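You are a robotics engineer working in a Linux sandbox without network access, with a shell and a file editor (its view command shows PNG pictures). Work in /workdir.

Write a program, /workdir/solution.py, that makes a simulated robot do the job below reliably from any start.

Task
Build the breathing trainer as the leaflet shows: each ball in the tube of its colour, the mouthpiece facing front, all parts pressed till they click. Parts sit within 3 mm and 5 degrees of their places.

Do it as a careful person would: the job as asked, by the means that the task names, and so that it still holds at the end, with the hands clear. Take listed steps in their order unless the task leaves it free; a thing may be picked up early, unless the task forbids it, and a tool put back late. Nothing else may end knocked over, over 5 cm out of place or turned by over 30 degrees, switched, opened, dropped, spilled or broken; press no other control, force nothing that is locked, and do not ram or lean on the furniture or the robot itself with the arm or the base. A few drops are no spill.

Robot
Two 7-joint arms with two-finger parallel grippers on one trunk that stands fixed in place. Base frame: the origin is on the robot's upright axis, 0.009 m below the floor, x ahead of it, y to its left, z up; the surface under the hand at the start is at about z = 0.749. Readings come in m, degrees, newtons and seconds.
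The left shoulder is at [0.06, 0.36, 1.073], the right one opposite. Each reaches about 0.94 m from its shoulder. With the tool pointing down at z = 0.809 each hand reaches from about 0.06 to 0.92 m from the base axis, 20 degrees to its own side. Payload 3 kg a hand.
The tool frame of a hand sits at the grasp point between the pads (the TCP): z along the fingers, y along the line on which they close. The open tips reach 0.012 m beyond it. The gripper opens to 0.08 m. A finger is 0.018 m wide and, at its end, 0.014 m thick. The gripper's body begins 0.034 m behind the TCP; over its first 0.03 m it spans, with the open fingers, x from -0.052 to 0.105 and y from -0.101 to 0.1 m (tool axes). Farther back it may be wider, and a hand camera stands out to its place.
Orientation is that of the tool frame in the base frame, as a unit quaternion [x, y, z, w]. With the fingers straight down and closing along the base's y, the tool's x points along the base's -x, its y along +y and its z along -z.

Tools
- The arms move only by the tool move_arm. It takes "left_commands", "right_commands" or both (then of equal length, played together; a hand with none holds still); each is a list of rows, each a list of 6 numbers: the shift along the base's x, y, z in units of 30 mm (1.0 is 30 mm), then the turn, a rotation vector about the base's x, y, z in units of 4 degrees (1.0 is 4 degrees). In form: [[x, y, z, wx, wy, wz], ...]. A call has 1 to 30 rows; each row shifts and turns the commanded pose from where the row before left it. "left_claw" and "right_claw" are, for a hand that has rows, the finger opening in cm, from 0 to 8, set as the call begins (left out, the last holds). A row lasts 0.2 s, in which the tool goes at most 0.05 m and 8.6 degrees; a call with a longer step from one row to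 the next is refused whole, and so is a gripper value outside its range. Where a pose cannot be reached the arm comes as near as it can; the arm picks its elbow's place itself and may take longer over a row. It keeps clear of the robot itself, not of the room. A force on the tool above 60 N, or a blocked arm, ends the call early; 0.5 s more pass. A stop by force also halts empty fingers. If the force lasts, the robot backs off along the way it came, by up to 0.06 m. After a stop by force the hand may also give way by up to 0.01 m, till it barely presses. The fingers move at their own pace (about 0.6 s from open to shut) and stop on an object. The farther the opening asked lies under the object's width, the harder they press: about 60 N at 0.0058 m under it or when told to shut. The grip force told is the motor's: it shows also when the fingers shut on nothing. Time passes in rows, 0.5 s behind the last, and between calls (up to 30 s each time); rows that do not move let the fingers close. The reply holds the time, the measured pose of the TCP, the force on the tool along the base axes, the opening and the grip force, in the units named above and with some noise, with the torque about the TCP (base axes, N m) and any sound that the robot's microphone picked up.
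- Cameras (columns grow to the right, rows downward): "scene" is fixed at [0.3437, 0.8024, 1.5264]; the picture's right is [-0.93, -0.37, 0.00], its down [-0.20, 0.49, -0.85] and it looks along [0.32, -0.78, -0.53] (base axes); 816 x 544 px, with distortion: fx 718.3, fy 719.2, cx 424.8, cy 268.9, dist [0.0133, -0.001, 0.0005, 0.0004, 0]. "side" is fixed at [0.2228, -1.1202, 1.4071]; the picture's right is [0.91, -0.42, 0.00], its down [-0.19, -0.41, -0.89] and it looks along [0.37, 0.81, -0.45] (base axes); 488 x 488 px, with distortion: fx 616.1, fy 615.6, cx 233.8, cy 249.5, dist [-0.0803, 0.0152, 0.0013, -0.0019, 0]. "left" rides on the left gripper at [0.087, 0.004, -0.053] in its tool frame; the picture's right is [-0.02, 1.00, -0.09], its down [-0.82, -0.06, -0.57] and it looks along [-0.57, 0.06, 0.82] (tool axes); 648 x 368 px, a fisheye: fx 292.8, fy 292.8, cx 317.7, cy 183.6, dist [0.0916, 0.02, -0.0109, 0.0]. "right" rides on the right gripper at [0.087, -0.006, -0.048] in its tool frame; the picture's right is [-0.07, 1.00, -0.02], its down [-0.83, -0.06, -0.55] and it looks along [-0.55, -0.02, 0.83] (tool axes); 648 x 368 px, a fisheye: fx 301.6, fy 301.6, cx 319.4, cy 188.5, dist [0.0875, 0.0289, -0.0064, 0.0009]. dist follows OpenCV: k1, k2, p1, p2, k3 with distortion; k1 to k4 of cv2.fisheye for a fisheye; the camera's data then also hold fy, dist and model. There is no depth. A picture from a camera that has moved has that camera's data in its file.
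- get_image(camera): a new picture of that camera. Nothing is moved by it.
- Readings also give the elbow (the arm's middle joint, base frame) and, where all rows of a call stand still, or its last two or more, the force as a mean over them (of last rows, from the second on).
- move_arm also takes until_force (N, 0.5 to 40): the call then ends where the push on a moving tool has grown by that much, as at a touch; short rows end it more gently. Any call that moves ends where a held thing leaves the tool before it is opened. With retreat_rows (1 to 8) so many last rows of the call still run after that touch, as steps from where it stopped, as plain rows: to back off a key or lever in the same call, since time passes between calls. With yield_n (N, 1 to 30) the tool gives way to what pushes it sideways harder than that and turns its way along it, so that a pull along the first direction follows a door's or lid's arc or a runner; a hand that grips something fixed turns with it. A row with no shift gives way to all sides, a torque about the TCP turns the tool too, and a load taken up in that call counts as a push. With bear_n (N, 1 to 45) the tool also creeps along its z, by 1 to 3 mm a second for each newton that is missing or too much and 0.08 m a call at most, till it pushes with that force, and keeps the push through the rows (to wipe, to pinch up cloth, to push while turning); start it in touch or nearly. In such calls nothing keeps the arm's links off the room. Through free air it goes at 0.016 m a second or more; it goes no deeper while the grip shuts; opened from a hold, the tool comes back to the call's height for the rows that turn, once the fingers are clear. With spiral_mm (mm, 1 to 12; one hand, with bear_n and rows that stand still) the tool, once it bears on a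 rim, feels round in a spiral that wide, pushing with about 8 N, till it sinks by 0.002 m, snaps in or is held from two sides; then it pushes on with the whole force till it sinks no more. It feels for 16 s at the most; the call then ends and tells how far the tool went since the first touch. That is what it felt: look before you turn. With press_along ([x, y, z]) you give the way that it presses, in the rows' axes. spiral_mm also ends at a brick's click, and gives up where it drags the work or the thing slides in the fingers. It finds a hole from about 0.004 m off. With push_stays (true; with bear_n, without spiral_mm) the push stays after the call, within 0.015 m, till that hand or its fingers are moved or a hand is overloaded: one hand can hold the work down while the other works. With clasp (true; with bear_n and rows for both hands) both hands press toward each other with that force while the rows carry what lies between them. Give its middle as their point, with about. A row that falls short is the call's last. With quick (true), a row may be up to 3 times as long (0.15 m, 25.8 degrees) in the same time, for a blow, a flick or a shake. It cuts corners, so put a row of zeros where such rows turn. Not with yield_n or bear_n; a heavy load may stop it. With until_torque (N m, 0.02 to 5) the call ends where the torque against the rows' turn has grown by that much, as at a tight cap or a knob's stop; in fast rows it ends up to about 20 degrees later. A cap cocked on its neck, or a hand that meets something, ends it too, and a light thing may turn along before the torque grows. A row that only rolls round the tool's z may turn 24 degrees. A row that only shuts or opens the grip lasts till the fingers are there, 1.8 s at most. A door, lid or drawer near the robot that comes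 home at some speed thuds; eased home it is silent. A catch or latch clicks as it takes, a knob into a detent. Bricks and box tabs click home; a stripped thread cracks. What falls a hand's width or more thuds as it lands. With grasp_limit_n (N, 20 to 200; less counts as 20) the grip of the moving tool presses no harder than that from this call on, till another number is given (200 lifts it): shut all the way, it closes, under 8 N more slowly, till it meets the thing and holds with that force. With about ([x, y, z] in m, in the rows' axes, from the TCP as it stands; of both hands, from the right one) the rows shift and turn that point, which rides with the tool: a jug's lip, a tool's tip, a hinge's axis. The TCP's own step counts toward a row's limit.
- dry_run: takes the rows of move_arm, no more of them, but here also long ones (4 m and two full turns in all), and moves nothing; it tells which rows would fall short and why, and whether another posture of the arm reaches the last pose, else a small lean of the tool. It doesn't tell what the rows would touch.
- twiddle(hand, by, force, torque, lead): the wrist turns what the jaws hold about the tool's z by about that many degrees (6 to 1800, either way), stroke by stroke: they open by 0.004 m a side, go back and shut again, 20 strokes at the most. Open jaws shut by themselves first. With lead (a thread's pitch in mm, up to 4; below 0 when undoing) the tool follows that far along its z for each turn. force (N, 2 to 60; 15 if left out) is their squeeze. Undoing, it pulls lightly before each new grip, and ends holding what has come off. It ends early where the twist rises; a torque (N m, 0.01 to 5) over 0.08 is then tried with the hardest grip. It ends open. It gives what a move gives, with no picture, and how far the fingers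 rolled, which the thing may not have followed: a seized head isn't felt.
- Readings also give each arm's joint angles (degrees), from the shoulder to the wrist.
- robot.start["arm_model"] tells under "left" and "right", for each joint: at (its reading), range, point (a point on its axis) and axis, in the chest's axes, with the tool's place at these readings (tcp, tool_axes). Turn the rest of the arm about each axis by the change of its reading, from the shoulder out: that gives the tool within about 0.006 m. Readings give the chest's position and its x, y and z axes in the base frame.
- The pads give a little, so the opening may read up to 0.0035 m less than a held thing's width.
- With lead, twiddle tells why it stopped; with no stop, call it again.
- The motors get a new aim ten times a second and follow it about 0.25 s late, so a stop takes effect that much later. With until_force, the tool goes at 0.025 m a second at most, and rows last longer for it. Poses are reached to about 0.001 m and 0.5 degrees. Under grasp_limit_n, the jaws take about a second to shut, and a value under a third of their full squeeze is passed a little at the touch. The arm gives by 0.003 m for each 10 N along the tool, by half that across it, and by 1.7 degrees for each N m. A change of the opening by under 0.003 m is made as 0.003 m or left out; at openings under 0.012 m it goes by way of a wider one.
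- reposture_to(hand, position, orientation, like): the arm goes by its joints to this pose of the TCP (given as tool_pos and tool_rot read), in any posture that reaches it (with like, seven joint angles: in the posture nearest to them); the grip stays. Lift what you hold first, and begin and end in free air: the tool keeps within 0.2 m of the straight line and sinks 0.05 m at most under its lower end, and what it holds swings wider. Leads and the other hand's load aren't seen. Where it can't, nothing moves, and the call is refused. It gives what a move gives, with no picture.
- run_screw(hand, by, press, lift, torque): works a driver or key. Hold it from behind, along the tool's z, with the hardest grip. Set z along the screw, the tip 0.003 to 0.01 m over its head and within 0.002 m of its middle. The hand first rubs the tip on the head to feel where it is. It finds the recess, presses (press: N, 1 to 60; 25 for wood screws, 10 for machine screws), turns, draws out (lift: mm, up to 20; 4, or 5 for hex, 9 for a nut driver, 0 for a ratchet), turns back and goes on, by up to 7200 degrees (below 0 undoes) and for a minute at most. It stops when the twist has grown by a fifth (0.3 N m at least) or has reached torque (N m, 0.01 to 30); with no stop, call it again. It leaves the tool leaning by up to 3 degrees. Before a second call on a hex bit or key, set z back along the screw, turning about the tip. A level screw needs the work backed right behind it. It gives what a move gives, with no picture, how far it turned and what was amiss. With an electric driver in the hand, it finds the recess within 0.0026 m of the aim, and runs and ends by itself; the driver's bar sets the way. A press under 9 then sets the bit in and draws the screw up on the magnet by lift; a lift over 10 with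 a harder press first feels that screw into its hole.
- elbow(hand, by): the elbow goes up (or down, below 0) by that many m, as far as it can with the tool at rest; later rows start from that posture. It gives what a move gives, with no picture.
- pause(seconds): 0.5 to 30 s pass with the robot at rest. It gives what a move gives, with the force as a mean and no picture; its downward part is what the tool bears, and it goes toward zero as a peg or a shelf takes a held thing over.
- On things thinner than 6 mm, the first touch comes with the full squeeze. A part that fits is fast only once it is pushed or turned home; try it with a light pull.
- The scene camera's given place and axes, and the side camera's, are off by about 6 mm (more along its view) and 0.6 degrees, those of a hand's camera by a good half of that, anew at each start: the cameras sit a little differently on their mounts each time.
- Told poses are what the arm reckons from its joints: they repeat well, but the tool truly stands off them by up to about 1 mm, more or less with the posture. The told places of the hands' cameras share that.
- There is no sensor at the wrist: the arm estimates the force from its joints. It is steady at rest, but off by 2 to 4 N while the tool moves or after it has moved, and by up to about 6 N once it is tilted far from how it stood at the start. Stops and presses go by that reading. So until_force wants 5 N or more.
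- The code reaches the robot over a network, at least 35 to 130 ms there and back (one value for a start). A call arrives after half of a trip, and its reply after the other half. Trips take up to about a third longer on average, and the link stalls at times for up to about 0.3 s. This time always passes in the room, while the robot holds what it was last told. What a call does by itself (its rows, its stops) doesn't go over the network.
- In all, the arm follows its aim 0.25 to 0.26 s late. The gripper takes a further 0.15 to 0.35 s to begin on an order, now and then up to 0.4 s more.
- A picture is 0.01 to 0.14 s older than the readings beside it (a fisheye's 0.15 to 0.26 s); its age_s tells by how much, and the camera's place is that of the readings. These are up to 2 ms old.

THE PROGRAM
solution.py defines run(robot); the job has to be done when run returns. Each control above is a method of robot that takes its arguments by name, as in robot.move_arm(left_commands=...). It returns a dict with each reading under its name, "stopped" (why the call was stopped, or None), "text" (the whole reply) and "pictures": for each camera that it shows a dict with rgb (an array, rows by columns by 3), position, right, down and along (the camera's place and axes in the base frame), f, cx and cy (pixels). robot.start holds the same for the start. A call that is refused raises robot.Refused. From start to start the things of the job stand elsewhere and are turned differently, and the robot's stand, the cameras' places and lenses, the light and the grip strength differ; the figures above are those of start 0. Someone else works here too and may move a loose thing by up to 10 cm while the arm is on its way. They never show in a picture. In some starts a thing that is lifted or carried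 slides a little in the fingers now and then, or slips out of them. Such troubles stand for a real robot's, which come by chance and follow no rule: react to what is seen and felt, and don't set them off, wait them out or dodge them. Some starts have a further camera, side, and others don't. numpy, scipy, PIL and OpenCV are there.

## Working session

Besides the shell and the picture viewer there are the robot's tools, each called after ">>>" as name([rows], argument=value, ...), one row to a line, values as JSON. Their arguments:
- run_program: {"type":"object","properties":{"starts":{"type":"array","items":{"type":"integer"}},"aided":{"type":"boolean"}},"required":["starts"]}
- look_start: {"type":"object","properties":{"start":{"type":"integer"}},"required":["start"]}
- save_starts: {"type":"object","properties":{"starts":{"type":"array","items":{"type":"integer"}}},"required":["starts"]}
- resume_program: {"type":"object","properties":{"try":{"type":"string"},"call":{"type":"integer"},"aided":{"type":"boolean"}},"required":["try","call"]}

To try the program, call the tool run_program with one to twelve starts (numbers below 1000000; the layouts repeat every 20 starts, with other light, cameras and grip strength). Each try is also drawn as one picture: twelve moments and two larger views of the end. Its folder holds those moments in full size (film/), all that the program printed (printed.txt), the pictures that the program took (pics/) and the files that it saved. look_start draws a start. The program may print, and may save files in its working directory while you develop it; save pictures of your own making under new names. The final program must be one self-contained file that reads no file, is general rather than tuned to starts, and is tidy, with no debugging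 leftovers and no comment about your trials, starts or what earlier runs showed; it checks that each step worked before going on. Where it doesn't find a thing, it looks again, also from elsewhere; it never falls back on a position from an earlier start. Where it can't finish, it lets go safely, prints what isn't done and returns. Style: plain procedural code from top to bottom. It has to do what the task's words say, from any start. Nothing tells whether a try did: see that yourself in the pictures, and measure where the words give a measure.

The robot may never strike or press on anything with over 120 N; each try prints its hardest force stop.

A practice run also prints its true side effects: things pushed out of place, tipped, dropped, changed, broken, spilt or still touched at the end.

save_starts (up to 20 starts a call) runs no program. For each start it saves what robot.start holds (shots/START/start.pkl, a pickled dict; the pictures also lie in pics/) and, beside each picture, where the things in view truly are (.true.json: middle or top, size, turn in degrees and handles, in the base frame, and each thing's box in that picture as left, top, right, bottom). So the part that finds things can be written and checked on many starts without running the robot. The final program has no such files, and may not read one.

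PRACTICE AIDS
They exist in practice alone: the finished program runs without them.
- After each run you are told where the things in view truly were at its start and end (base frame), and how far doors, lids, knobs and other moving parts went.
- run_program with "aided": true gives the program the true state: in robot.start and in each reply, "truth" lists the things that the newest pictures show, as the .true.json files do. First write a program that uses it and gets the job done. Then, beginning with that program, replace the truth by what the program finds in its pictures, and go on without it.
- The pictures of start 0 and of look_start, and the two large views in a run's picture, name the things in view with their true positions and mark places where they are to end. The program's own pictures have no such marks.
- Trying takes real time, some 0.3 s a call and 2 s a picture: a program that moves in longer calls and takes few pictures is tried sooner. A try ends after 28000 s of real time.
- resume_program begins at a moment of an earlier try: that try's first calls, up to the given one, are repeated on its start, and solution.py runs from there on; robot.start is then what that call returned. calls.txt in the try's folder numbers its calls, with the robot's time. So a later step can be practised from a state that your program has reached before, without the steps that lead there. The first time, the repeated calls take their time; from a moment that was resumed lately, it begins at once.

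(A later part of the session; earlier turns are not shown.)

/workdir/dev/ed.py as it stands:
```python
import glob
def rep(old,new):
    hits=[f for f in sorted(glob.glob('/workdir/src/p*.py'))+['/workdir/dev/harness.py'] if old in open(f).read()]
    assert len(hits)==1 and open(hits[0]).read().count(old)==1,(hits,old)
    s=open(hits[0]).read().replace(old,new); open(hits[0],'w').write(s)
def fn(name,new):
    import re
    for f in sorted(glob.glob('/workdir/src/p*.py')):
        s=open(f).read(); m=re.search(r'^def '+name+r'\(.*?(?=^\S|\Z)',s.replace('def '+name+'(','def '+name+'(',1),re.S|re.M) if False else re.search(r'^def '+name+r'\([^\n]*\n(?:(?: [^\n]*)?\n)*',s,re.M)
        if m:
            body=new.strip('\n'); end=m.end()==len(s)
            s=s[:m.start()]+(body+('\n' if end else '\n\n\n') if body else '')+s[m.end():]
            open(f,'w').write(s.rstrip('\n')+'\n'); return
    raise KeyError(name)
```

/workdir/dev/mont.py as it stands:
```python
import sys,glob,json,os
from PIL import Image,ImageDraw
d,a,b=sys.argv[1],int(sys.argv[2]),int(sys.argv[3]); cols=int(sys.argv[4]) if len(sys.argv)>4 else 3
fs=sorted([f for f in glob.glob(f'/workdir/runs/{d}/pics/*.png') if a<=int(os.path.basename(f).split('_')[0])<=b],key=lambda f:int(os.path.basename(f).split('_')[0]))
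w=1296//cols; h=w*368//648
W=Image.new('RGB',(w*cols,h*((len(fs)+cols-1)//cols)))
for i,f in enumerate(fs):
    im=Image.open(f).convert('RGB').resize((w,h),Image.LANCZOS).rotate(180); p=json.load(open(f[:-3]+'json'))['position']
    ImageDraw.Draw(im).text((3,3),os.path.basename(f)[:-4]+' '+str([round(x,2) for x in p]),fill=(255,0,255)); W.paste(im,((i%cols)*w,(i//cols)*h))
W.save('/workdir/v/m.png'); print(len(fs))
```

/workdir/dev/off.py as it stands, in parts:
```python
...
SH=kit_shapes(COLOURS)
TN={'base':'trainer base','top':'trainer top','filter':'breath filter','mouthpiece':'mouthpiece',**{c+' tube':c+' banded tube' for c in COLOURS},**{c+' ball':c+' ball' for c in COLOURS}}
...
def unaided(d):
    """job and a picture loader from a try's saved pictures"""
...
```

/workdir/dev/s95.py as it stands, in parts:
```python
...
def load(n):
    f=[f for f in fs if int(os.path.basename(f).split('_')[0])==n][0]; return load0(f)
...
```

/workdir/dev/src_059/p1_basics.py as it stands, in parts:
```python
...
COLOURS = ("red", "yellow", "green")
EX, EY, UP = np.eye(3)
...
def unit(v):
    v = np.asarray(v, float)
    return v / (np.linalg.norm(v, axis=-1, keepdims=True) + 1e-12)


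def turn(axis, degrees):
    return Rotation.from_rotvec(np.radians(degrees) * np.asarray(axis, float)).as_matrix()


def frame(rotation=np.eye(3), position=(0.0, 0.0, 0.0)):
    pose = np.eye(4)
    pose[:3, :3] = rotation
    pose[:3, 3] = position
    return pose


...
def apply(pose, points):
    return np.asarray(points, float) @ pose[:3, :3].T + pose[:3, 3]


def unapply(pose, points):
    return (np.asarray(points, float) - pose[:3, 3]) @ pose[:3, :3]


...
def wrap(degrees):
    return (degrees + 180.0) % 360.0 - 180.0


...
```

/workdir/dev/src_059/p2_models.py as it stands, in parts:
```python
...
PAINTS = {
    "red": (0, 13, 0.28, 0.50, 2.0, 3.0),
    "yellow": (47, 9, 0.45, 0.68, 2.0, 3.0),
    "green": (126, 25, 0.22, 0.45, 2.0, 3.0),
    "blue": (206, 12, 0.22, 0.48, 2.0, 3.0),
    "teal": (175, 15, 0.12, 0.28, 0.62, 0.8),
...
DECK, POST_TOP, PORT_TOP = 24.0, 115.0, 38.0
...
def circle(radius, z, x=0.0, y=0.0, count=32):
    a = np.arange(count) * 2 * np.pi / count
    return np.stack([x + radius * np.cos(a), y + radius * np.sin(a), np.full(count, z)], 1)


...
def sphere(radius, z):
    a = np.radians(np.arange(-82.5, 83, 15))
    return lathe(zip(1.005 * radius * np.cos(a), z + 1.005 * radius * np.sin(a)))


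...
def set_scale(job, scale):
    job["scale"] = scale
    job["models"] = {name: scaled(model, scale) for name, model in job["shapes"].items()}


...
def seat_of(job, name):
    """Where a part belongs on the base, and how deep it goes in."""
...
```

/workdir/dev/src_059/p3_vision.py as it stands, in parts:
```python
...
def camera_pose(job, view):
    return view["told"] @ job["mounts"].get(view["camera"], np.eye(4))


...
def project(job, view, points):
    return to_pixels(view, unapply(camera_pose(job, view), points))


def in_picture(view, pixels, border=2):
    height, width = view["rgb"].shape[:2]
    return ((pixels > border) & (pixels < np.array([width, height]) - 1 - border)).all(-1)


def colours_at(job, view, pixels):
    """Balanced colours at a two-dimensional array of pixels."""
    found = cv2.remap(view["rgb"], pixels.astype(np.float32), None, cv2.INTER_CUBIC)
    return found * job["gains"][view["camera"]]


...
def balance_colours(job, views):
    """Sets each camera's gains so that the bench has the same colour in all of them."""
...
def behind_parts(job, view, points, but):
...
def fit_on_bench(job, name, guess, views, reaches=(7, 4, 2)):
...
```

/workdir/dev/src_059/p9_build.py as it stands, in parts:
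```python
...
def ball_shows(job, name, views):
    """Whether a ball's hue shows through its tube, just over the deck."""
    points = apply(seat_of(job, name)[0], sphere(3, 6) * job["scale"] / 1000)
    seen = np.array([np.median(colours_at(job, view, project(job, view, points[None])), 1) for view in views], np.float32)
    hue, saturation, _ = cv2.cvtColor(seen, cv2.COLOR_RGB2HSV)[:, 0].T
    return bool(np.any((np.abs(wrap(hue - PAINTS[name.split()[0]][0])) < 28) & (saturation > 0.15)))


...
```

```bash
cd /workdir; cat > dev/t18.py <<'EOF'
import glob,json,os,numpy as np
fs=sorted(glob.glob('/workdir/runs/059_start108/pics/*.json'),key=lambda f:int(os.path.basename(f).split('_')[0]))
out=[]
for f in fs:
    n=int(os.path.basename(f).split('_')[0])
    if 640<n<900:
        p=json.load(open(f)); P=np.array(p['position']); a=np.array(p['along']); q=P+a*(0.76-P[2])/a[2]
        out.append(f"{n}{os.path.basename(f).split('_')[1][0]}({q[0]:.2f},{q[1]:.2f})")
print(' '.join(out))
EOF
python3 dev/t18.py
```

```text
646r(0.69,-0.27) 651r(0.68,-0.31) 656r(0.69,-0.30) 661r(0.71,-0.35) 666r(0.66,-0.28) 672r(0.66,-0.28) 677r(0.68,-0.30) 683r(0.65,-0.30) 690r(0.65,-0.27) 696r(0.71,-0.07) 707r(0.70,-0.05) 713r(0.67,-0.05) 718r(0.56,-0.20) 723r(0.56,-0.20) 730r(0.54,-0.25) 737r(0.54,-0.27) 747l(0.69,-0.30) 749r(0.52,1.60) 769l(0.66,-0.04) 789l(0.73,-0.06) 794l(0.76,-0.05) 807r(0.69,-0.20) 812r(0.65,-0.16) 818r(0.65,-0.20) 825r(0.67,-0.20) 830r(0.68,0.04) 837l(0.66,-0.19) 844l(0.86,-0.12) 867r(0.70,0.04) 873l(0.74,-0.21) 880l(0.59,-0.18)
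```

```bash
cd /workdir && python3 dev/mont.py 059_start108 940 1130 6
```

```text
25
```

View /workdir/v/m.png

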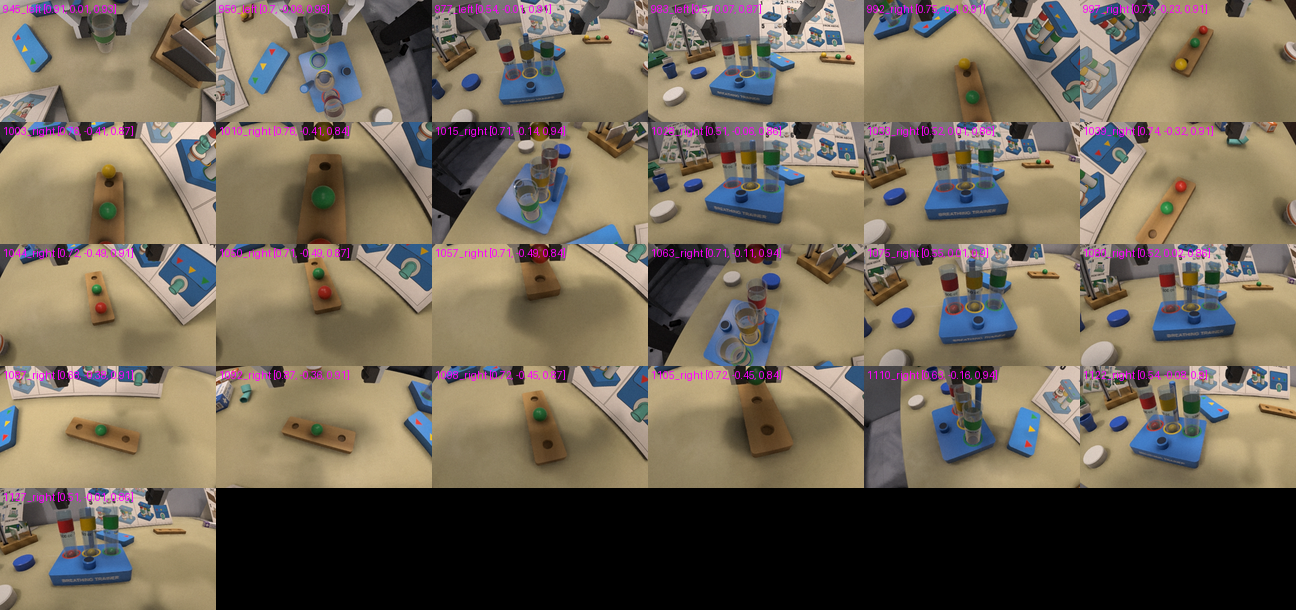

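```bash
cd /workdir && cat > dev/t19.py <<'EOF'
exec(open('/workdir/dev/off.py').read())
def hsv(c): return cv2.cvtColor(np.float32(c).reshape(1,1,3),cv2.COLOR_RGB2HSV)[0,0]
def sample(job,c,v):
    k=job['scale']/1000; seat=seat_of(job,c+' ball')[0]
    med=lambda P:np.median(colours_at(job,v,project(job,v,P[None])),1)[0]
    return med(apply(seat,sphere(3,6)*k)), med(apply(seat,sphere(3,66)*k)), med(apply(job['poses']['base'],(circle(5,DECK,40*np.sign(unapply(job['poses']['base'],seat[:3,3])[0]+1e-3),-30))*k))
rows=[]
for f in sorted(glob.glob('/workdir/runs/0[345]*/d*_seated_*.pkl')):
    if 'tube' not in f and 'ball' not in f: continue
    job,TR,(n,V)=pickle.load(open(f,'rb')); job['shapes']=SH; set_scale(job,job['scale']); c=n.split()[0]
    if TN[n] not in TR or np.linalg.norm((seat_of(job,n)[0][:3,3]-TR[TN[n]]['centre'])[:2])>.006: continue
    rows.append((f.split('/')[3],c,'ball' in n,[sample(job,c,v) for v in V]))
d='059_start108'; job,fs,load0=unaided(d); L=lambda n:load0([f for f in fs if int(os.path.basename(f).split('_')[0])==n][0])
V=[load0(f) for f in fs[:24:3]]; balance_colours(job,V); print(job['gains']); set_scale(job,.94); job['bench']=.733
for c,has,ns in (('green',False,(977,984)),('green',True,(1122,1127)),('yellow',True,(1028,1033)),('red',True,(1075,1080)),('red',False,(1028,1033)),('green',False,(1075,1080))):
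    V=[L(n) for n in ns]; job['poses']={'base':frame(turn(UP,-106),(.688,-.045,.733))}; p,a=fit_on_bench(job,'base',job['poses']['base'],V,(14,8,4,2)); job['poses']['base']=p
    S=[sample(job,c,v) for v in V]; rows.append((d,c,has,S)); print(c,has,round(a,2),[[hsv(x).round(2).tolist() for x in s] for s in S][0])
pickle.dump(rows,open('/workdir/v/ballrows.pkl','wb'))
for c in COLOURS:
    for has in (True,False):
        A=np.array([[hsv(x) for x in s] for r in rows if r[1]==c and r[2]==has for s in r[3]])
        print(c,has,len(A),'hue',np.percentile(wrap(A[:,0,0]-PAINTS[c][0]),[0,2,10,50,90,98,100]).round(),'sat',np.percentile(A[:,0,1],[0,5,50,100]).round(2),'vs band',np.percentile(wrap(A[:,0,0]-A[:,1,0]),[0,2,10,50,90,98,100]).round())
EOF
time python3 dev/t19.py 2>&1 | sed -E 's/([0-9]\.[0-9]{2})[0-9]+/\1/g'
```

```text
{'right': array([0.00, 0.00, 0.00], dtype=float32), 'left': array([0.00, 0.00, 0.00], dtype=float32)}
Traceback (most recent call last):
  File "/workdir/dev/t19.py", line 16, in <module>
    V=[L(n) for n in ns]; job['poses']={'base':frame(turn(UP,-106),(.688,-.045,.733))}; p,a=fit_on_bench(job,'base',job['poses']['base'],V,(14,8,4,2)); job['poses']['base']=p
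       ~^^^
  File "/workdir/dev/t19.py", line 13, in <lambda>
    d='059_start108'; job,fs,load0=unaided(d); L=lambda n:load0([f for f in fs if int(os.path.basename(f).split('_')[0])==n][0])
                                                                ~~~~~~~~~~~~~~~~~~~~~~~~~~~~~~~~~~~~~~~~~~~~~~~~~~~~~~~~~~~~^^^
IndexError: list index out of range
real	0m8.669s
user	0m5.841s
sys	0m0.385s
```

```bash
cd /workdir && ls runs/059_start108/pics | grep png | sort -n | awk -F_ '$1>970 && $1<1130 {printf "%s ",$1}'; echo; sed -i "s/L=lambda n:load0(\[f for f in fs if int(os.path.basename(f).split('_')\[0\])==n\]\[0\])/L=lambda n:load0(min(fs,key=lambda f:abs(int(os.path.basename(f).split('_')[0])-n)))/; s/print(job\['gains'\])/print({k:g\/g[1] for k,g in job['gains'].items()})/" dev/t19.py; python3 dev/t19.py 2>&1 | sed -E 's/([0-9]\.[0-9]{2})[0-9]+/\1/g'
```

```text
977 983 992 997 1003 1010 1015 1028 1033 1039 1044 1050 1057 1063 1075 1080 1087 1092 1098 1105 1110 1122 1127 
{'right': array([0.96, 1.   , 1.18], dtype=float32), 'left': array([0.97 , 1.   , 1.12], dtype=float32)}
green False 0.58 [[228.42, 0.25, 0.34], [139.14, 0.61, 0.21], [217.44, 0.62, 0.72]]
green True 0.58 [[160.72, 0.36, 0.40], [142.58, 0.72, 0.25], [219.52, 0.70, 0.89]]
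yellow True 0.5 [[43.52, 0.46, 0.56], [45.56, 0.95, 0.46], [220.10, 0.70, 0.79]]
red True 0.46 [[349.35, 0.46, 0.5], [354.97, 0.75, 0.31], [219.25, 0.72, 0.86]]
red False 0.5 [[226.03, 0.40, 0.40], [358.85, 0.77, 0.38], [218.57, 0.72, 0.92]]
green False 0.46 [[227.27, 0.28, 0.38], [142.38, 0.68, 0.21], [219.19, 0.69, 0.94]]
red True 100 hue [-17. -15. -11.  -3.   2.   5.   5.] sat [0.34 0.39 0.45 0.53] vs band [-16. -14.  -9.  -3.   1.   4.   6.]
red False 98 hue [-168. -160. -156. -146. -139. -134. -131.] sat [0.15 0.19 0.27 0.41] vs band [-163. -160. -155. -146. -139. -126.   13.]
yellow True 100 hue [-7. -5. -3.  1.  4.  6.  7.] sat [0.37 0.42 0.49 0.6 ] vs band [-8. -7. -5. -1.  3.  6.  6.]
yellow False 96 hue [149. 152. 159. 166. 173. 178. 179.] sat [0.15 0.19 0.27 0.43] vs band [-176. -173.  151.  164.  171.  176.  178.]
green True 100 hue [ 5.  7. 10. 16. 23. 32. 35.] sat [0.27 0.32 0.41 0.5 ] vs band [-53.  -6.  -2.   3.   9.  14.  18.]
green False 98 hue [ 73.  75.  81.  89.  95. 101. 102.] sat [0.15 0.18 0.26 0.41] vs band [27. 33. 63. 72. 79. 86. 89.]
```

```bash
cd /workdir && python3 - <<'EOF'
exec(open('/workdir/dev/ed.py').read())
rep('''PAINTS[name.split()[0]][0])) < 28)''','''PAINTS[name.split()[0]][0])) < 52)''')
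EOF
cat > dev/t20.py <<'EOF'
exec(open('/workdir/dev/off.py').read())
import collections
R=collections.defaultdict(lambda:collections.defaultdict(list))
for f in sorted(glob.glob('/workdir/runs/0[2345]*/d*_inspect_*.pkl')):
    pass
for f in sorted(glob.glob('/workdir/runs/0[2345]*/d*_seated_mouthpiece.pkl')):
    job,TR,(n,V)=pickle.load(open(f,'rb')); job['shapes']=SH; set_scale(job,job['scale']); s=f.split('/')[3].split('start')[1]
    for name in ('base','top','red tube','yellow tube','green tube','filter','mouthpiece'):
        pose=job['poses'][name]
        for P,N,paint in job['models'][name]['patches'][:2 if name=='filter' else 1]:
            for v in V:
                Q=apply(pose,P); ok=(np.sum(N@pose[:3,:3].T*unit(camera_pose(job,v)[:3,3]-Q),1)>.3)&~behind_parts(job,v,Q,name)&in_picture(v,project(job,v,Q))
                if ok.sum()>3: R[paint][s].append(np.median(colours_at(job,v,project(job,v,Q[ok][None]))[0],0))
for paint,D in R.items():
    A=cv2.cvtColor(np.float32([[np.median(x,0) for x in D.values()]]),cv2.COLOR_RGB2HSV)[0]; h=PAINTS[paint][0]
    print(paint,PAINTS[paint],len(A),'hue',(h+np.percentile(wrap(A[:,0]-h),[0,10,50,90,100])).round(),'sat',np.percentile(A[:,1],[0,10,50,90,100]).round(2))
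EOF
python3 dev/t20.py; python3 - <<'EOF'
import glob,json,os,numpy as np
fs=sorted(glob.glob('/workdir/runs/059_start105/pics/*.json'),key=lambda f:int(os.path.basename(f).split('_')[0]))
out=[]
for f in fs:
    n=int(os.path.basename(f).split('_')[0]); p=json.load(open(f)); d=np.array([.54,.288,.76])-p['position']
    if n>700 and np.linalg.norm(d)<.23 and d@p['along']/np.linalg.norm(d)>.9: out.append(str(n))
print(' '.join(out))
EOF
```

```text
blue (206, 12, 0.22, 0.48, 2.0, 3.0) 68 hue [195. 199. 206. 213. 217.] sat [0.34 0.42 0.48 0.57 0.68]
red (0, 13, 0.28, 0.5, 2.0, 3.0) 68 hue [-10.  -4.   4.  10.  14.] sat [0.42 0.54 0.64 0.72 0.83]
yellow (47, 9, 0.45, 0.68, 2.0, 3.0) 68 hue [45. 47. 52. 56. 68.] sat [0.38 0.55 0.68 0.75 0.88]
green (126, 25, 0.22, 0.45, 2.0, 3.0) 68 hue [121. 125. 133. 138. 143.] sat [0.41 0.48 0.54 0.6  0.67]
orange (18, 9, 0.24, 0.45, 2.0, 3.0) 68 hue [ 7. 13. 18. 22. 25.] sat [0.27 0.45 0.57 0.67 0.73]
white (0, 180, -2.0, -1.0, 0.1, 0.3) 68 hue [-169. -125.   13.  100.  166.] sat [0.   0.02 0.04 0.09 0.14]
teal (175, 15, 0.12, 0.28, 0.62, 0.8) 68 hue [158. 164. 174. 184. 188.] sat [0.27 0.29 0.33 0.38 0.42]
747 752 765
```

```bash
cd /workdir && sed -n '/^def sweep/,$p' src/p6_find.py
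```

```text
def sweep(job, offsets):
    """Pictures of the whole bench from above: at each station, one for each offset."""
    groups = []
    for hand in HANDS:
        park(job, OTHER[hand])
        for station, pitch in STATIONS:
            groups.append([])
            for offset in offsets:
                travel(job, hand, frame(tool_rotation(0, pitch), np.add(station, offset) * [1, SIDE[hand], 1]))
                groups[-1].append(take_picture(job, hand))
    return groups


def inspect(job, name, lead):
    """Looks closely where a part may be, and follows it if it shows nearby. Gives merit, pose and pictures."""
    model = job["models"][name]
    for _ in range(3):
        set_pose(job, name, lead)
        aim = middle_of(job, name) - 0.03 * UP * (name == "base")
        views = look(job, aim, 2, 0.23 if name == "base" else 0.18)
        found = best_first([rated(job, name, lead, views)] + search(job, name, views, aim))
        if found[0][0] < SURE[model["type"]]:
            views += look(job, aim, 2, 0.27, side=2 * UP)
            found = best_first([rated(job, name, found[0][1], views)] + search(job, name, views, aim)
                               + (search_tumbled(job, name, views, aim) if name != "base" else []))
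        merit, lead = found[0]
        if merit < 0.25 or np.linalg.norm(apply(lead, model["middle"]) - middle_of(job, name)) < 0.03:
            break
    return merit, lead, views


def leads_to(job, name, last):
    """Poses at which a part may be: where it was last, then what ever wider looks suggest."""
    middle = job["models"][name]["middle"]
    if last is not None:
        yield last
    for wide in (False, True, True) if last is not None else (True, True):
        job["poses"] = {other: pose for other, pose in job["poses"].items() if other != name or name == "base"}
        if wide:
            views = sum(sweep(job, [job["dice"].uniform((-0.06, -0.06, 0), (0.02, 0.06, 0.02))]), [])
        else:
            views = look(job, np.append(last[:2, 3], job["bench"]), 4, 0.3)
        tried = []
        for merit, pose in search(job, name, views):
            place = apply(pose, middle)
            if merit > 0.3 and len(tried) < 2 and all(np.linalg.norm(place - other) > 0.05 for other in tried):
                tried.append(place)
                yield pose


def locate(job, name):
    """Finds a part that stands or lies loose. Gives the pictures that show it."""
    sure, last = SURE[job["models"][name]["type"]], job["poses"].get(name)
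    best = (sure - 0.08, last, [])
    for lead in leads_to(job, name, last):
        best = best_first([best, inspect(job, name, lead)])[0]
        if best[0] > sure - 0.04:
            break
    if best[1] is not None:
        set_pose(job, name, best[1])
    if not best[2]:
        raise Setback("the %s is not to be seen" % name)
    clear_clutter(job, name)
    return best[2]


# ---------------------------------------------------------------- surveying the bench

def crowded(points, count, radius):
    return points[cKDTree(points).query(points, count + 1)[0][:, -1] < radius]


def clutter_near(job, name, margin):
    near = np.linalg.norm(job["clutter"] - middle_of(job, name), axis=1) < job["models"][name]["radius"] + margin
    near[near] = gap_to(job, name, job["clutter"][near]) < margin
    return near


def clear_clutter(job, name):
    """Takes a part's own points out of the clutter."""
    job["clutter"] = job["clutter"][~clutter_near(job, name, 0.009)]


def map_clutter(job, clouds):
    """Keeps the stereo points that are on no part as obstacles. Tall things show sparsely at their tops."""
    clouds = [cloud[(cloud[:, 2] > job["bench"] + 0.007) & (cloud[:, 0] > 0.42)] for cloud in clouds]
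    points = np.vstack(clouds)
    witnesses = sum(cKDTree(cloud).query(points)[0] < 0.006 for cloud in clouds)
    job["clutter"] = thinned(np.vstack([points[witnesses > 1]] + [crowded(cloud, 6, 0.012) for cloud in clouds]), 0.004)
    for name in job["poses"]:
        clear_clutter(job, name)
    tops = crowded(crowded(job["clutter"], 4, 0.012), 14, 0.025) - 0.004 * UP
    tall = cKDTree(tops[tops[:, 2] > job["bench"] + 0.11] * (1, 1, 0.15))
    tops = np.vstack([tops, points[tall.query(points * (1, 1, 0.15))[0] < 0.01] + 0.004 * UP])
    columns = np.vstack([tops - depth * UP for depth in np.arange(0, 0.3, 0.012)])
    job["clutter"] = np.vstack([thinned(columns[columns[:, 2] > job["bench"]], 0.006), np.zeros(3)])


def find_front_edge(job, views):
    """The line along which the bench's colour begins, as a frame on it whose x points into the bench."""
    steps, seen = 0.0, 0.5
    for view in views:
        colours, shown = plan_view(job, view, job["bench"])
        unlike = np.minimum(np.linalg.norm(colours - BENCH_COLOUR, axis=2), 0.4)
        shown = shown[:-2] & shown[2:]
        steps, seen = steps + shown * (unlike[:-2] - unlike[2:]), seen + shown
    steps = cv2.GaussianBlur(np.pad(steps / seen, ((1, 1), (0, 0))), (0, 0), 1.0)
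    lines = [frame(turn(UP, yaw), (x, 0.0, job["bench"]))
             for x, yaw in product(np.arange(0.38, 0.72, 0.002), np.arange(-30, 30, 0.5))]
    return max(lines, key=lambda line: steps[cell_of(apply(line, np.linspace(-0.5 * EY, 0.5 * EY, 120)))].mean())


def within_bench(job, points):
    """How far points lie behind the bench's front edge."""
    return unapply(job["edge"], points)[..., 0]


def edge_risk(job, points):
    """From 0 to 1, how easily a part that is lost over some points would roll off the bench."""
    return ramp(within_bench(job, points), 0.2, 0.0) ** 2


def free_spots(job, points, radius, count, near):
    """Places on the bench in easy reach, with room of about a radius to some points."""
    spots = grid_at(job["bench"])[::3, ::3].reshape(-1, 3)
    room = cKDTree(points[:, :2]).query(spots[:, :2])[0] - radius
    reach = reach_to(job, spots)
    costs = 2 * (ramp(room, 0.05, 0) + ramp(reach, 0.64, 0.8) + np.linalg.norm(spots - near, axis=1))
    costs += 4 * edge_risk(job, spots)
    costs[(room < 0.008) | (reach > 0.8) | (within_bench(job, spots) < radius + 0.02) | (np.abs(spots[:, 1]) > 0.6)] = np.inf
    chosen = []
    while len(chosen) < count and np.isfinite(costs.min()):
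        chosen.append((costs.min(), spots[costs.argmin()]))
        costs[np.linalg.norm(spots - chosen[-1][1], axis=1) < 0.06] = np.inf
    return chosen


def feel_bench(job):
    """Measures the bench's height with a fingertip. Tells whether that worked."""
    for _, spot in free_spots(job, obstacles(job), 0.03, 8, np.array([0.62, 0.0, job["bench"]])):
        cost, hand, tool = fingertip_pose(job, [spot], 0.0, obstacles(job), (0,))
        if np.isfinite(cost):
            touched = touch(job, hand, tool, 0.0, 0.015)
            height = tool_pose(job, hand)[2, 3] - FINGER_TIP
            steer(job, hand, shifted(tool, 0.05 * UP))
            if touched and abs(height - job["bench"]) < 0.008:
                job["bench"] = height
                return True
    return False


def socket_colours(job, views):
    """The order of the colours of the base's rings."""
    rings = np.array([circle(18.3, DECK, x, ROW_Y) for x in (-PITCH, 0, PITCH)]) * job["scale"] / 1000
    seen = np.hstack([colours_at(job, view, project(job, view, apply(job["poses"]["base"], rings))) for view in views])
    match = {colour: paint_match(seen, PAINT[colour]).mean(1) for colour in COLOURS}
    return max(permutations(COLOURS), key=lambda order: sum(match[colour][k] for k, colour in enumerate(order)))


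def calibrate_on_base(job, rise):
    """Calibrates with pictures of the base from all round, near and far; anew if it seems to have moved between them."""
    mounts, scale, bench = dict(job["mounts"]), job["scale"], job["bench"]
    for least in (0.3, 0.3, 0.0):
        aim = apply(job["poses"]["base"], 0.03 * UP)
        views = sum((look(job, aim, count, distance, [hand])
                     for hand in HANDS for count, distance in ((2, 0.34), (3, 0.2))), [])
        for _, pose in search(job, "base", views[-5:])[:1]:
            set_pose(job, "base", shifted(pose, (bench - pose[2, 3]) * UP))
            calibrate(job, views, (12, 10, 7, 4, 3, 2, 2), rise)
        agreed = [agreement(job, "base", job["poses"]["base"], [view]) for view in views]
        if min(agreed) >= least and np.median(agreed) > 0.45:
            return views
        job.update(mounts=dict(mounts), bench=bench)
        set_scale(job, scale)
        set_pose(job, "base", inspect(job, "base", job["poses"]["base"])[1])
    raise Setback("the cameras could not be calibrated")


def map_bench(job, groups):
    """Notes the bench's edge, the parts and the clutter that groups of pictures show."""
    views = [group[0] for group in groups]
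    job["edge"], job["poses"] = find_front_edge(job, views), {}
    for name in job["models"]:
        for merit, pose in search(job, name, views)[:1]:
            if merit > 0.3 or name == "base":
                set_pose(job, name, pose)
    map_clutter(job, [apply(camera_pose(job, group[0]), stereo_points(job, group)) for group in groups])


def survey(job):
    """Maps the bench, finds the parts, and measures the kit, the bench's height and the cameras' seats."""
    groups = sweep(job, [(0, 0, 0), (-0.04, 0, 0), (0, 0.04, 0)])
    views = [group[0] for group in groups]
    balance_colours(job, views)
    found = search(job, "base", views)
    if not found:
        raise Setback("the base is not to be seen")
    job["poses"] = {"base": found[0][1]}
    calibrate(job, views, (8, 8, 6, 4, 3), 0.02)
    map_bench(job, groups)
    close = calibrate_on_base(job, 1e-6 if feel_bench(job) else 0.02)
    job["order"] = socket_colours(job, close)
    job["shapes"] = kit_shapes(job["order"])
    set_scale(job, job["scale"])
    base = job["poses"]["base"]
    map_bench(job, groups)
    set_pose(job, "base", base)
```

```bash
cd /workdir && python3 dev/mont.py 059_start105 800 1010 6
```

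```text
34
```

View /workdir/v/m.png

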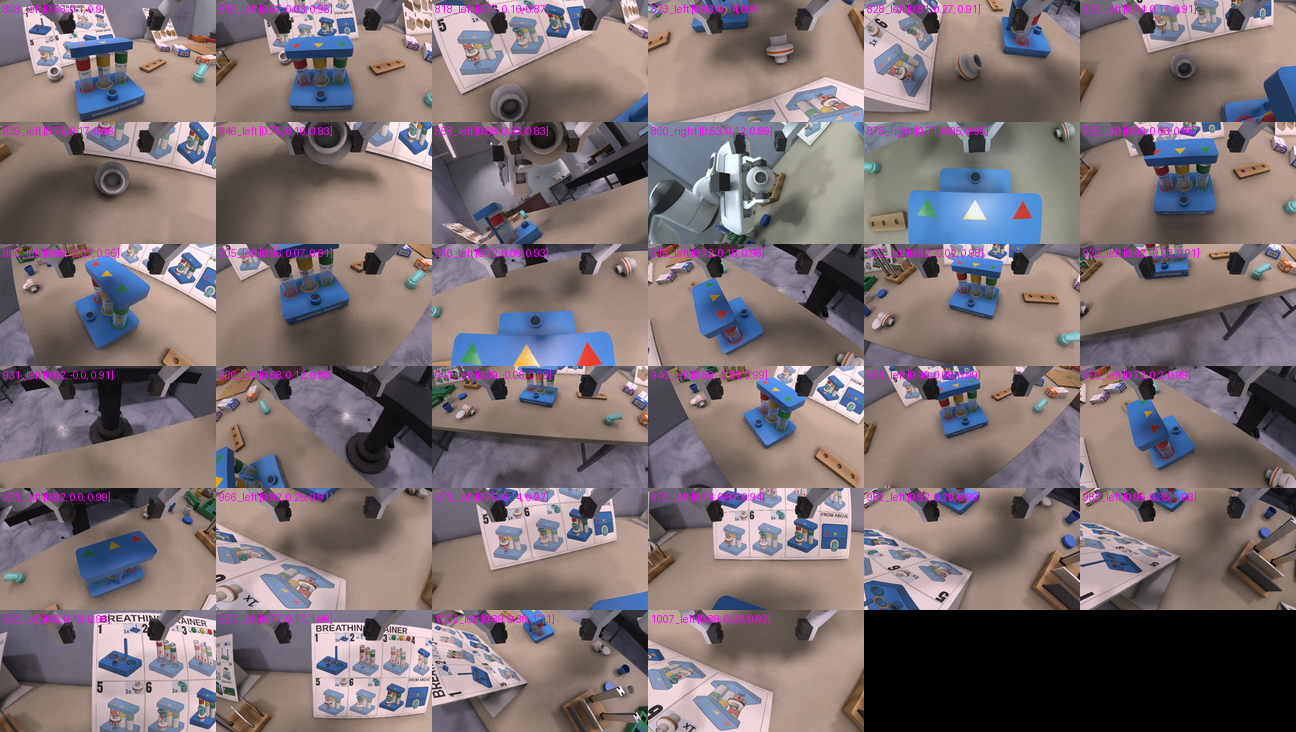

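```bash
cd /workdir && wc -l src/*.py && cat src/p6_find.py
```

```text
    92 src/p1_basics.py
   252 src/p2_models.py
   414 src/p3_vision.py
   157 src/p4_arms.py
   235 src/p5_room.py
   287 src/p6_find.py
   223 src/p7_plan.py
   368 src/p8_handle.py
   294 src/p9_build.py
  2322 total


# ---------------------------------------------------------------- looking

STATIONS = (((0.54, 0.44, 1.03), -10), ((0.55, 0.16, 1.03), -10), ((0.69, 0.09, 1.02), 2), ((0.70, 0.34, 1.02), 0))
SURE = {"base": 0.5, "top": 0.55, "tube": 0.51, "ball": 0.6, "filter": 0.5, "mouthpiece": 0.55}  # merits


def viewpoints(job, hand, point, distance):
    """Free tool poses from which a hand's camera sees a point: poses, directions to the camera and costs."""
    lens, tools, costs = job["lenses"][hand], [], []
    for yaw in range(0, 360, 20):
        for pitch in range(-30, 46, 15):
            rotation = tool_rotation(yaw, pitch)
            for aside, stretch in ((0, 1), (0, 1.35), (-0.4, 1), (0.4, 1), (0, 1.8)):
                target = apply(lens, unit([aside, -0.05, 1]) * distance * stretch)
                tools.append(frame(rotation, point - rotation @ target))
                costs.append(abs(aside) + 1.5 * (stretch - 1) + abs(pitch) / 150)
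    tools, boxes = np.array(tools), hand_boxes(job, hand, 0.08)
    joints, strain = inverse(job, hand, tools)
    costs = np.where(lowest_point(boxes, tools) > job["bench"] + 0.05, strain + costs, np.inf)
    tools, joints, costs = (values[np.isfinite(costs)] for values in (tools, joints, costs))
    sights, free = unit((tools @ lens)[:, :3, 3] - point), np.ones(len(tools), bool)
    for weight, points in [(0.7, obstacles(job))] + [(3.0, arm_points(job, holder)) for holder in job["held"]]:
        points = thinned(points, 0.01)
        gaps = np.minimum(clearance(boxes, tools, points, 0.045), arm_clearance(job, hand, joints, points))
        free &= gaps > 0.025
        costs += weight * ramp(gaps, 0.045, 0.0)
        around = points[np.abs(np.linalg.norm(points - point, axis=1) - 0.14) < 0.08] - point
        costs += weight * (unit(around) @ sights.T > np.cos(np.radians(10))).any(0)
    costs += np.abs(angle_between(sights, UP) - 35) / 40
    return tools[free], sights[free], costs[free]


def look(job, point, count, distance=0.2, hands=HANDS, side=(0.0, 0.0, 0.0)):
    """Pictures of a point from unlike directions, best from one side, by the hand that gets the best ones."""
    tours = []
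    for hand in hands:
        tools, sights, costs = viewpoints(job, hand, point, distance)
        costs, chosen = costs - sights @ side, []
        total = 2 * np.linalg.norm(tool_pose(job, hand)[:3, 3] - point)
        for _ in range(count if len(tools) else 0):
            chosen.append(costs.argmin())
            total += costs.min()
            costs = costs + 1.5 * ramp(angle_between(sights, sights[chosen[-1]]), 55, 0)
        if chosen:
            rolls = inverse(job, hand, tools[chosen])[0][:, 6]
            order = np.argsort(rolls * np.sign(rolls.mean() - joint_angles(job, hand)[6]))
            tours.append((total, hand, tools[chosen][order]))
    if not tours:
        return []
    _, hand, tools = cheapest(*tours)
    park(job, OTHER[hand])
    views = []
    for tool in tools:
        travel(job, hand, tool)
        if opening(job, hand) < 0.07:
            set_fingers(job, hand, 0.08)
        views.append(take_picture(job, hand))
    return views


def peek(job, hand, point, across=(0.0, 0.0, 0.0)):
    """Up to two pictures of a point, best across a direction, past the other arm, which stays where it is."""
    tools, sights, costs = viewpoints(job, hand, point, 0.22)
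    costs, views = costs - sights @ (SIDE[hand] * EY - UP) + 3 * (sights @ across) ** 2, []
    set_fingers(job, hand, 0.08)
    for _ in range(min(10, len(tools))):
        k = costs.argmin()
        costs += 1.5 * ramp(angle_between(sights, sights[k]), 55, 0)
        way = [tool_pose(job, hand)] + way_to(job, hand, tools[k])
        if in_reach(job, hand, way + [tools[k]]):
            follow(job, hand, way, tools[k])
            views.append(take_picture(job, hand))
            move(job, hand, way[::-1], 0.04)
        if len(views) == 2:
            break
    return views


def sweep(job, offsets):
    """Pictures of the whole bench from above: at each station, one for each offset."""
    groups = []
    for hand in HANDS:
        park(job, OTHER[hand])
        for station, pitch in STATIONS:
            groups.append([])
            for offset in offsets:
                travel(job, hand, frame(tool_rotation(0, pitch), np.add(station, offset) * [1, SIDE[hand], 1]))
                groups[-1].append(take_picture(job, hand))
    return groups


def inspect(job, name, lead):
    """Looks closely where a part may be, and follows it if it shows nearby. Gives merit, pose and pictures."""
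    model = job["models"][name]
    for _ in range(3):
        set_pose(job, name, lead)
        aim = middle_of(job, name) - 0.03 * UP * (name == "base")
        views = look(job, aim, 2, 0.23 if name == "base" else 0.18)
        found = best_first([rated(job, name, lead, views)] + search(job, name, views, aim))
        if found[0][0] < SURE[model["type"]]:
            views += look(job, aim, 2, 0.27, side=2 * UP)
            found = best_first([rated(job, name, found[0][1], views)] + search(job, name, views, aim)
                               + (search_tumbled(job, name, views, aim) if name != "base" else []))
        merit, lead = found[0]
        if merit < 0.25 or np.linalg.norm(apply(lead, model["middle"]) - middle_of(job, name)) < 0.03:
            break
    return merit, lead, views


def leads_to(job, name, last):
    """Poses at which a part may be: where it was last, then what ever wider looks suggest."""
    middle = job["models"][name]["middle"]
    if last is not None:
        yield last
    for wide in (False, True, True) if last is not None else (True, True):
        job["poses"] = {other: pose for other, pose in job["poses"].items() if other != name or name == "base"}
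        if wide:
            views = sum(sweep(job, [job["dice"].uniform((-0.06, -0.06, 0), (0.02, 0.06, 0.02))]), [])
        else:
            views = look(job, np.append(last[:2, 3], job["bench"]), 4, 0.3)
        tried = []
        for merit, pose in search(job, name, views):
            place = apply(pose, middle)
            if merit > 0.3 and len(tried) < 2 and all(np.linalg.norm(place - other) > 0.05 for other in tried):
                tried.append(place)
                yield pose


def locate(job, name):
    """Finds a part that stands or lies loose. Gives the pictures that show it."""
    sure, last = SURE[job["models"][name]["type"]], job["poses"].get(name)
    best = (sure - 0.08, last, [])
    for lead in leads_to(job, name, last):
        best = best_first([best, inspect(job, name, lead)])[0]
        if best[0] > sure - 0.04:
            break
    if best[1] is not None:
        set_pose(job, name, best[1])
    if not best[2]:
        raise Setback("the %s is not to be seen" % name)
    clear_clutter(job, name)
    return best[2]


# ---------------------------------------------------------------- surveying the bench

def crowded(points, count, radius):
    return points[cKDTree(points).query(points, count + 1)[0][:, -1] < radius]


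def clutter_near(job, name, margin):
    near = np.linalg.norm(job["clutter"] - middle_of(job, name), axis=1) < job["models"][name]["radius"] + margin
    near[near] = gap_to(job, name, job["clutter"][near]) < margin
    return near


def clear_clutter(job, name):
    """Takes a part's own points out of the clutter."""
    job["clutter"] = job["clutter"][~clutter_near(job, name, 0.009)]


def map_clutter(job, clouds):
    """Keeps the stereo points that are on no part as obstacles. Tall things show sparsely at their tops."""
    clouds = [cloud[(cloud[:, 2] > job["bench"] + 0.007) & (cloud[:, 0] > 0.42)] for cloud in clouds]
    points = np.vstack(clouds)
    witnesses = sum(cKDTree(cloud).query(points)[0] < 0.006 for cloud in clouds)
    job["clutter"] = thinned(np.vstack([points[witnesses > 1]] + [crowded(cloud, 6, 0.012) for cloud in clouds]), 0.004)
    for name in job["poses"]:
        clear_clutter(job, name)
    tops = crowded(crowded(job["clutter"], 4, 0.012), 14, 0.025) - 0.004 * UP
    tall = cKDTree(tops[tops[:, 2] > job["bench"] + 0.11] * (1, 1, 0.15))
    tops = np.vstack([tops, points[tall.query(points * (1, 1, 0.15))[0] < 0.01] + 0.004 * UP])
    columns = np.vstack([tops - depth * UP for depth in np.arange(0, 0.3, 0.012)])
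    job["clutter"] = np.vstack([thinned(columns[columns[:, 2] > job["bench"]], 0.006), np.zeros(3)])


def find_front_edge(job, views):
    """The line along which the bench's colour begins, as a frame on it whose x points into the bench."""
    steps, seen = 0.0, 0.5
    for view in views:
        colours, shown = plan_view(job, view, job["bench"])
        unlike = np.minimum(np.linalg.norm(colours - BENCH_COLOUR, axis=2), 0.4)
        shown = shown[:-2] & shown[2:]
        steps, seen = steps + shown * (unlike[:-2] - unlike[2:]), seen + shown
    steps = cv2.GaussianBlur(np.pad(steps / seen, ((1, 1), (0, 0))), (0, 0), 1.0)
    lines = [frame(turn(UP, yaw), (x, 0.0, job["bench"]))
             for x, yaw in product(np.arange(0.38, 0.72, 0.002), np.arange(-30, 30, 0.5))]
    return max(lines, key=lambda line: steps[cell_of(apply(line, np.linspace(-0.5 * EY, 0.5 * EY, 120)))].mean())


def within_bench(job, points):
    """How far points lie behind the bench's front edge."""
    return unapply(job["edge"], points)[..., 0]


def edge_risk(job, points):
    """From 0 to 1, how easily a part that is lost over some points would roll off the bench."""
    return ramp(within_bench(job, points), 0.2, 0.0) ** 2


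def free_spots(job, points, radius, count, near):
    """Places on the bench in easy reach, with room of about a radius to some points."""
    spots = grid_at(job["bench"])[::3, ::3].reshape(-1, 3)
    room = cKDTree(points[:, :2]).query(spots[:, :2])[0] - radius
    reach = reach_to(job, spots)
    costs = 2 * (ramp(room, 0.05, 0) + ramp(reach, 0.64, 0.8) + np.linalg.norm(spots - near, axis=1))
    costs += 4 * edge_risk(job, spots)
    costs[(room < 0.008) | (reach > 0.8) | (within_bench(job, spots) < radius + 0.02) | (np.abs(spots[:, 1]) > 0.6)] = np.inf
    chosen = []
    while len(chosen) < count and np.isfinite(costs.min()):
        chosen.append((costs.min(), spots[costs.argmin()]))
        costs[np.linalg.norm(spots - chosen[-1][1], axis=1) < 0.06] = np.inf
    return chosen


def feel_bench(job):
    """Measures the bench's height with a fingertip. Tells whether that worked."""
    for _, spot in free_spots(job, obstacles(job), 0.03, 8, np.array([0.62, 0.0, job["bench"]])):
        cost, hand, tool = fingertip_pose(job, [spot], 0.0, obstacles(job), (0,))
        if np.isfinite(cost):
            touched = touch(job, hand, tool, 0.0, 0.015)
            height = tool_pose(job, hand)[2, 3] - FINGER_TIP
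            steer(job, hand, shifted(tool, 0.05 * UP))
            if touched and abs(height - job["bench"]) < 0.008:
                job["bench"] = height
                return True
    return False


def socket_colours(job, views):
    """The order of the colours of the base's rings."""
    rings = np.array([circle(18.3, DECK, x, ROW_Y) for x in (-PITCH, 0, PITCH)]) * job["scale"] / 1000
    seen = np.hstack([colours_at(job, view, project(job, view, apply(job["poses"]["base"], rings))) for view in views])
    match = {colour: paint_match(seen, PAINT[colour]).mean(1) for colour in COLOURS}
    return max(permutations(COLOURS), key=lambda order: sum(match[colour][k] for k, colour in enumerate(order)))


def calibrate_on_base(job, rise):
    """Calibrates with pictures of the base from all round, near and far; anew if it seems to have moved between them."""
    mounts, scale, bench = dict(job["mounts"]), job["scale"], job["bench"]
    for least in (0.3, 0.3, 0.0):
        aim = apply(job["poses"]["base"], 0.03 * UP)
        views = sum((look(job, aim, count, distance, [hand])
                     for hand in HANDS for count, distance in ((2, 0.34), (3, 0.2))), [])
        for _, pose in search(job, "base", views[-5:])[:1]:
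            set_pose(job, "base", shifted(pose, (bench - pose[2, 3]) * UP))
            calibrate(job, views, (12, 10, 7, 4, 3, 2, 2), rise)
        agreed = [agreement(job, "base", job["poses"]["base"], [view]) for view in views]
        if min(agreed) >= least and np.median(agreed) > 0.45:
            return views
        job.update(mounts=dict(mounts), bench=bench)
        set_scale(job, scale)
        set_pose(job, "base", inspect(job, "base", job["poses"]["base"])[1])
    raise Setback("the cameras could not be calibrated")


def map_bench(job, groups):
    """Notes the bench's edge, the parts and the clutter that groups of pictures show."""
    views = [group[0] for group in groups]
    job["edge"], job["poses"] = find_front_edge(job, views), {}
    for name in job["models"]:
        for merit, pose in search(job, name, views)[:1]:
            if merit > 0.3 or name == "base":
                set_pose(job, name, pose)
    map_clutter(job, [apply(camera_pose(job, group[0]), stereo_points(job, group)) for group in groups])


def survey(job):
    """Maps the bench, finds the parts, and measures the kit, the bench's height and the cameras' seats."""
    groups = sweep(job, [(0, 0, 0), (-0.04, 0, 0), (0, 0.04, 0)])
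    views = [group[0] for group in groups]
    balance_colours(job, views)
    found = search(job, "base", views)
    if not found:
        raise Setback("the base is not to be seen")
    job["poses"] = {"base": found[0][1]}
    calibrate(job, views, (8, 8, 6, 4, 3), 0.02)
    map_bench(job, groups)
    close = calibrate_on_base(job, 1e-6 if feel_bench(job) else 0.02)
    job["order"] = socket_colours(job, close)
    job["shapes"] = kit_shapes(job["order"])
    set_scale(job, job["scale"])
    base = job["poses"]["base"]
    map_bench(job, groups)
    set_pose(job, "base", base)
```

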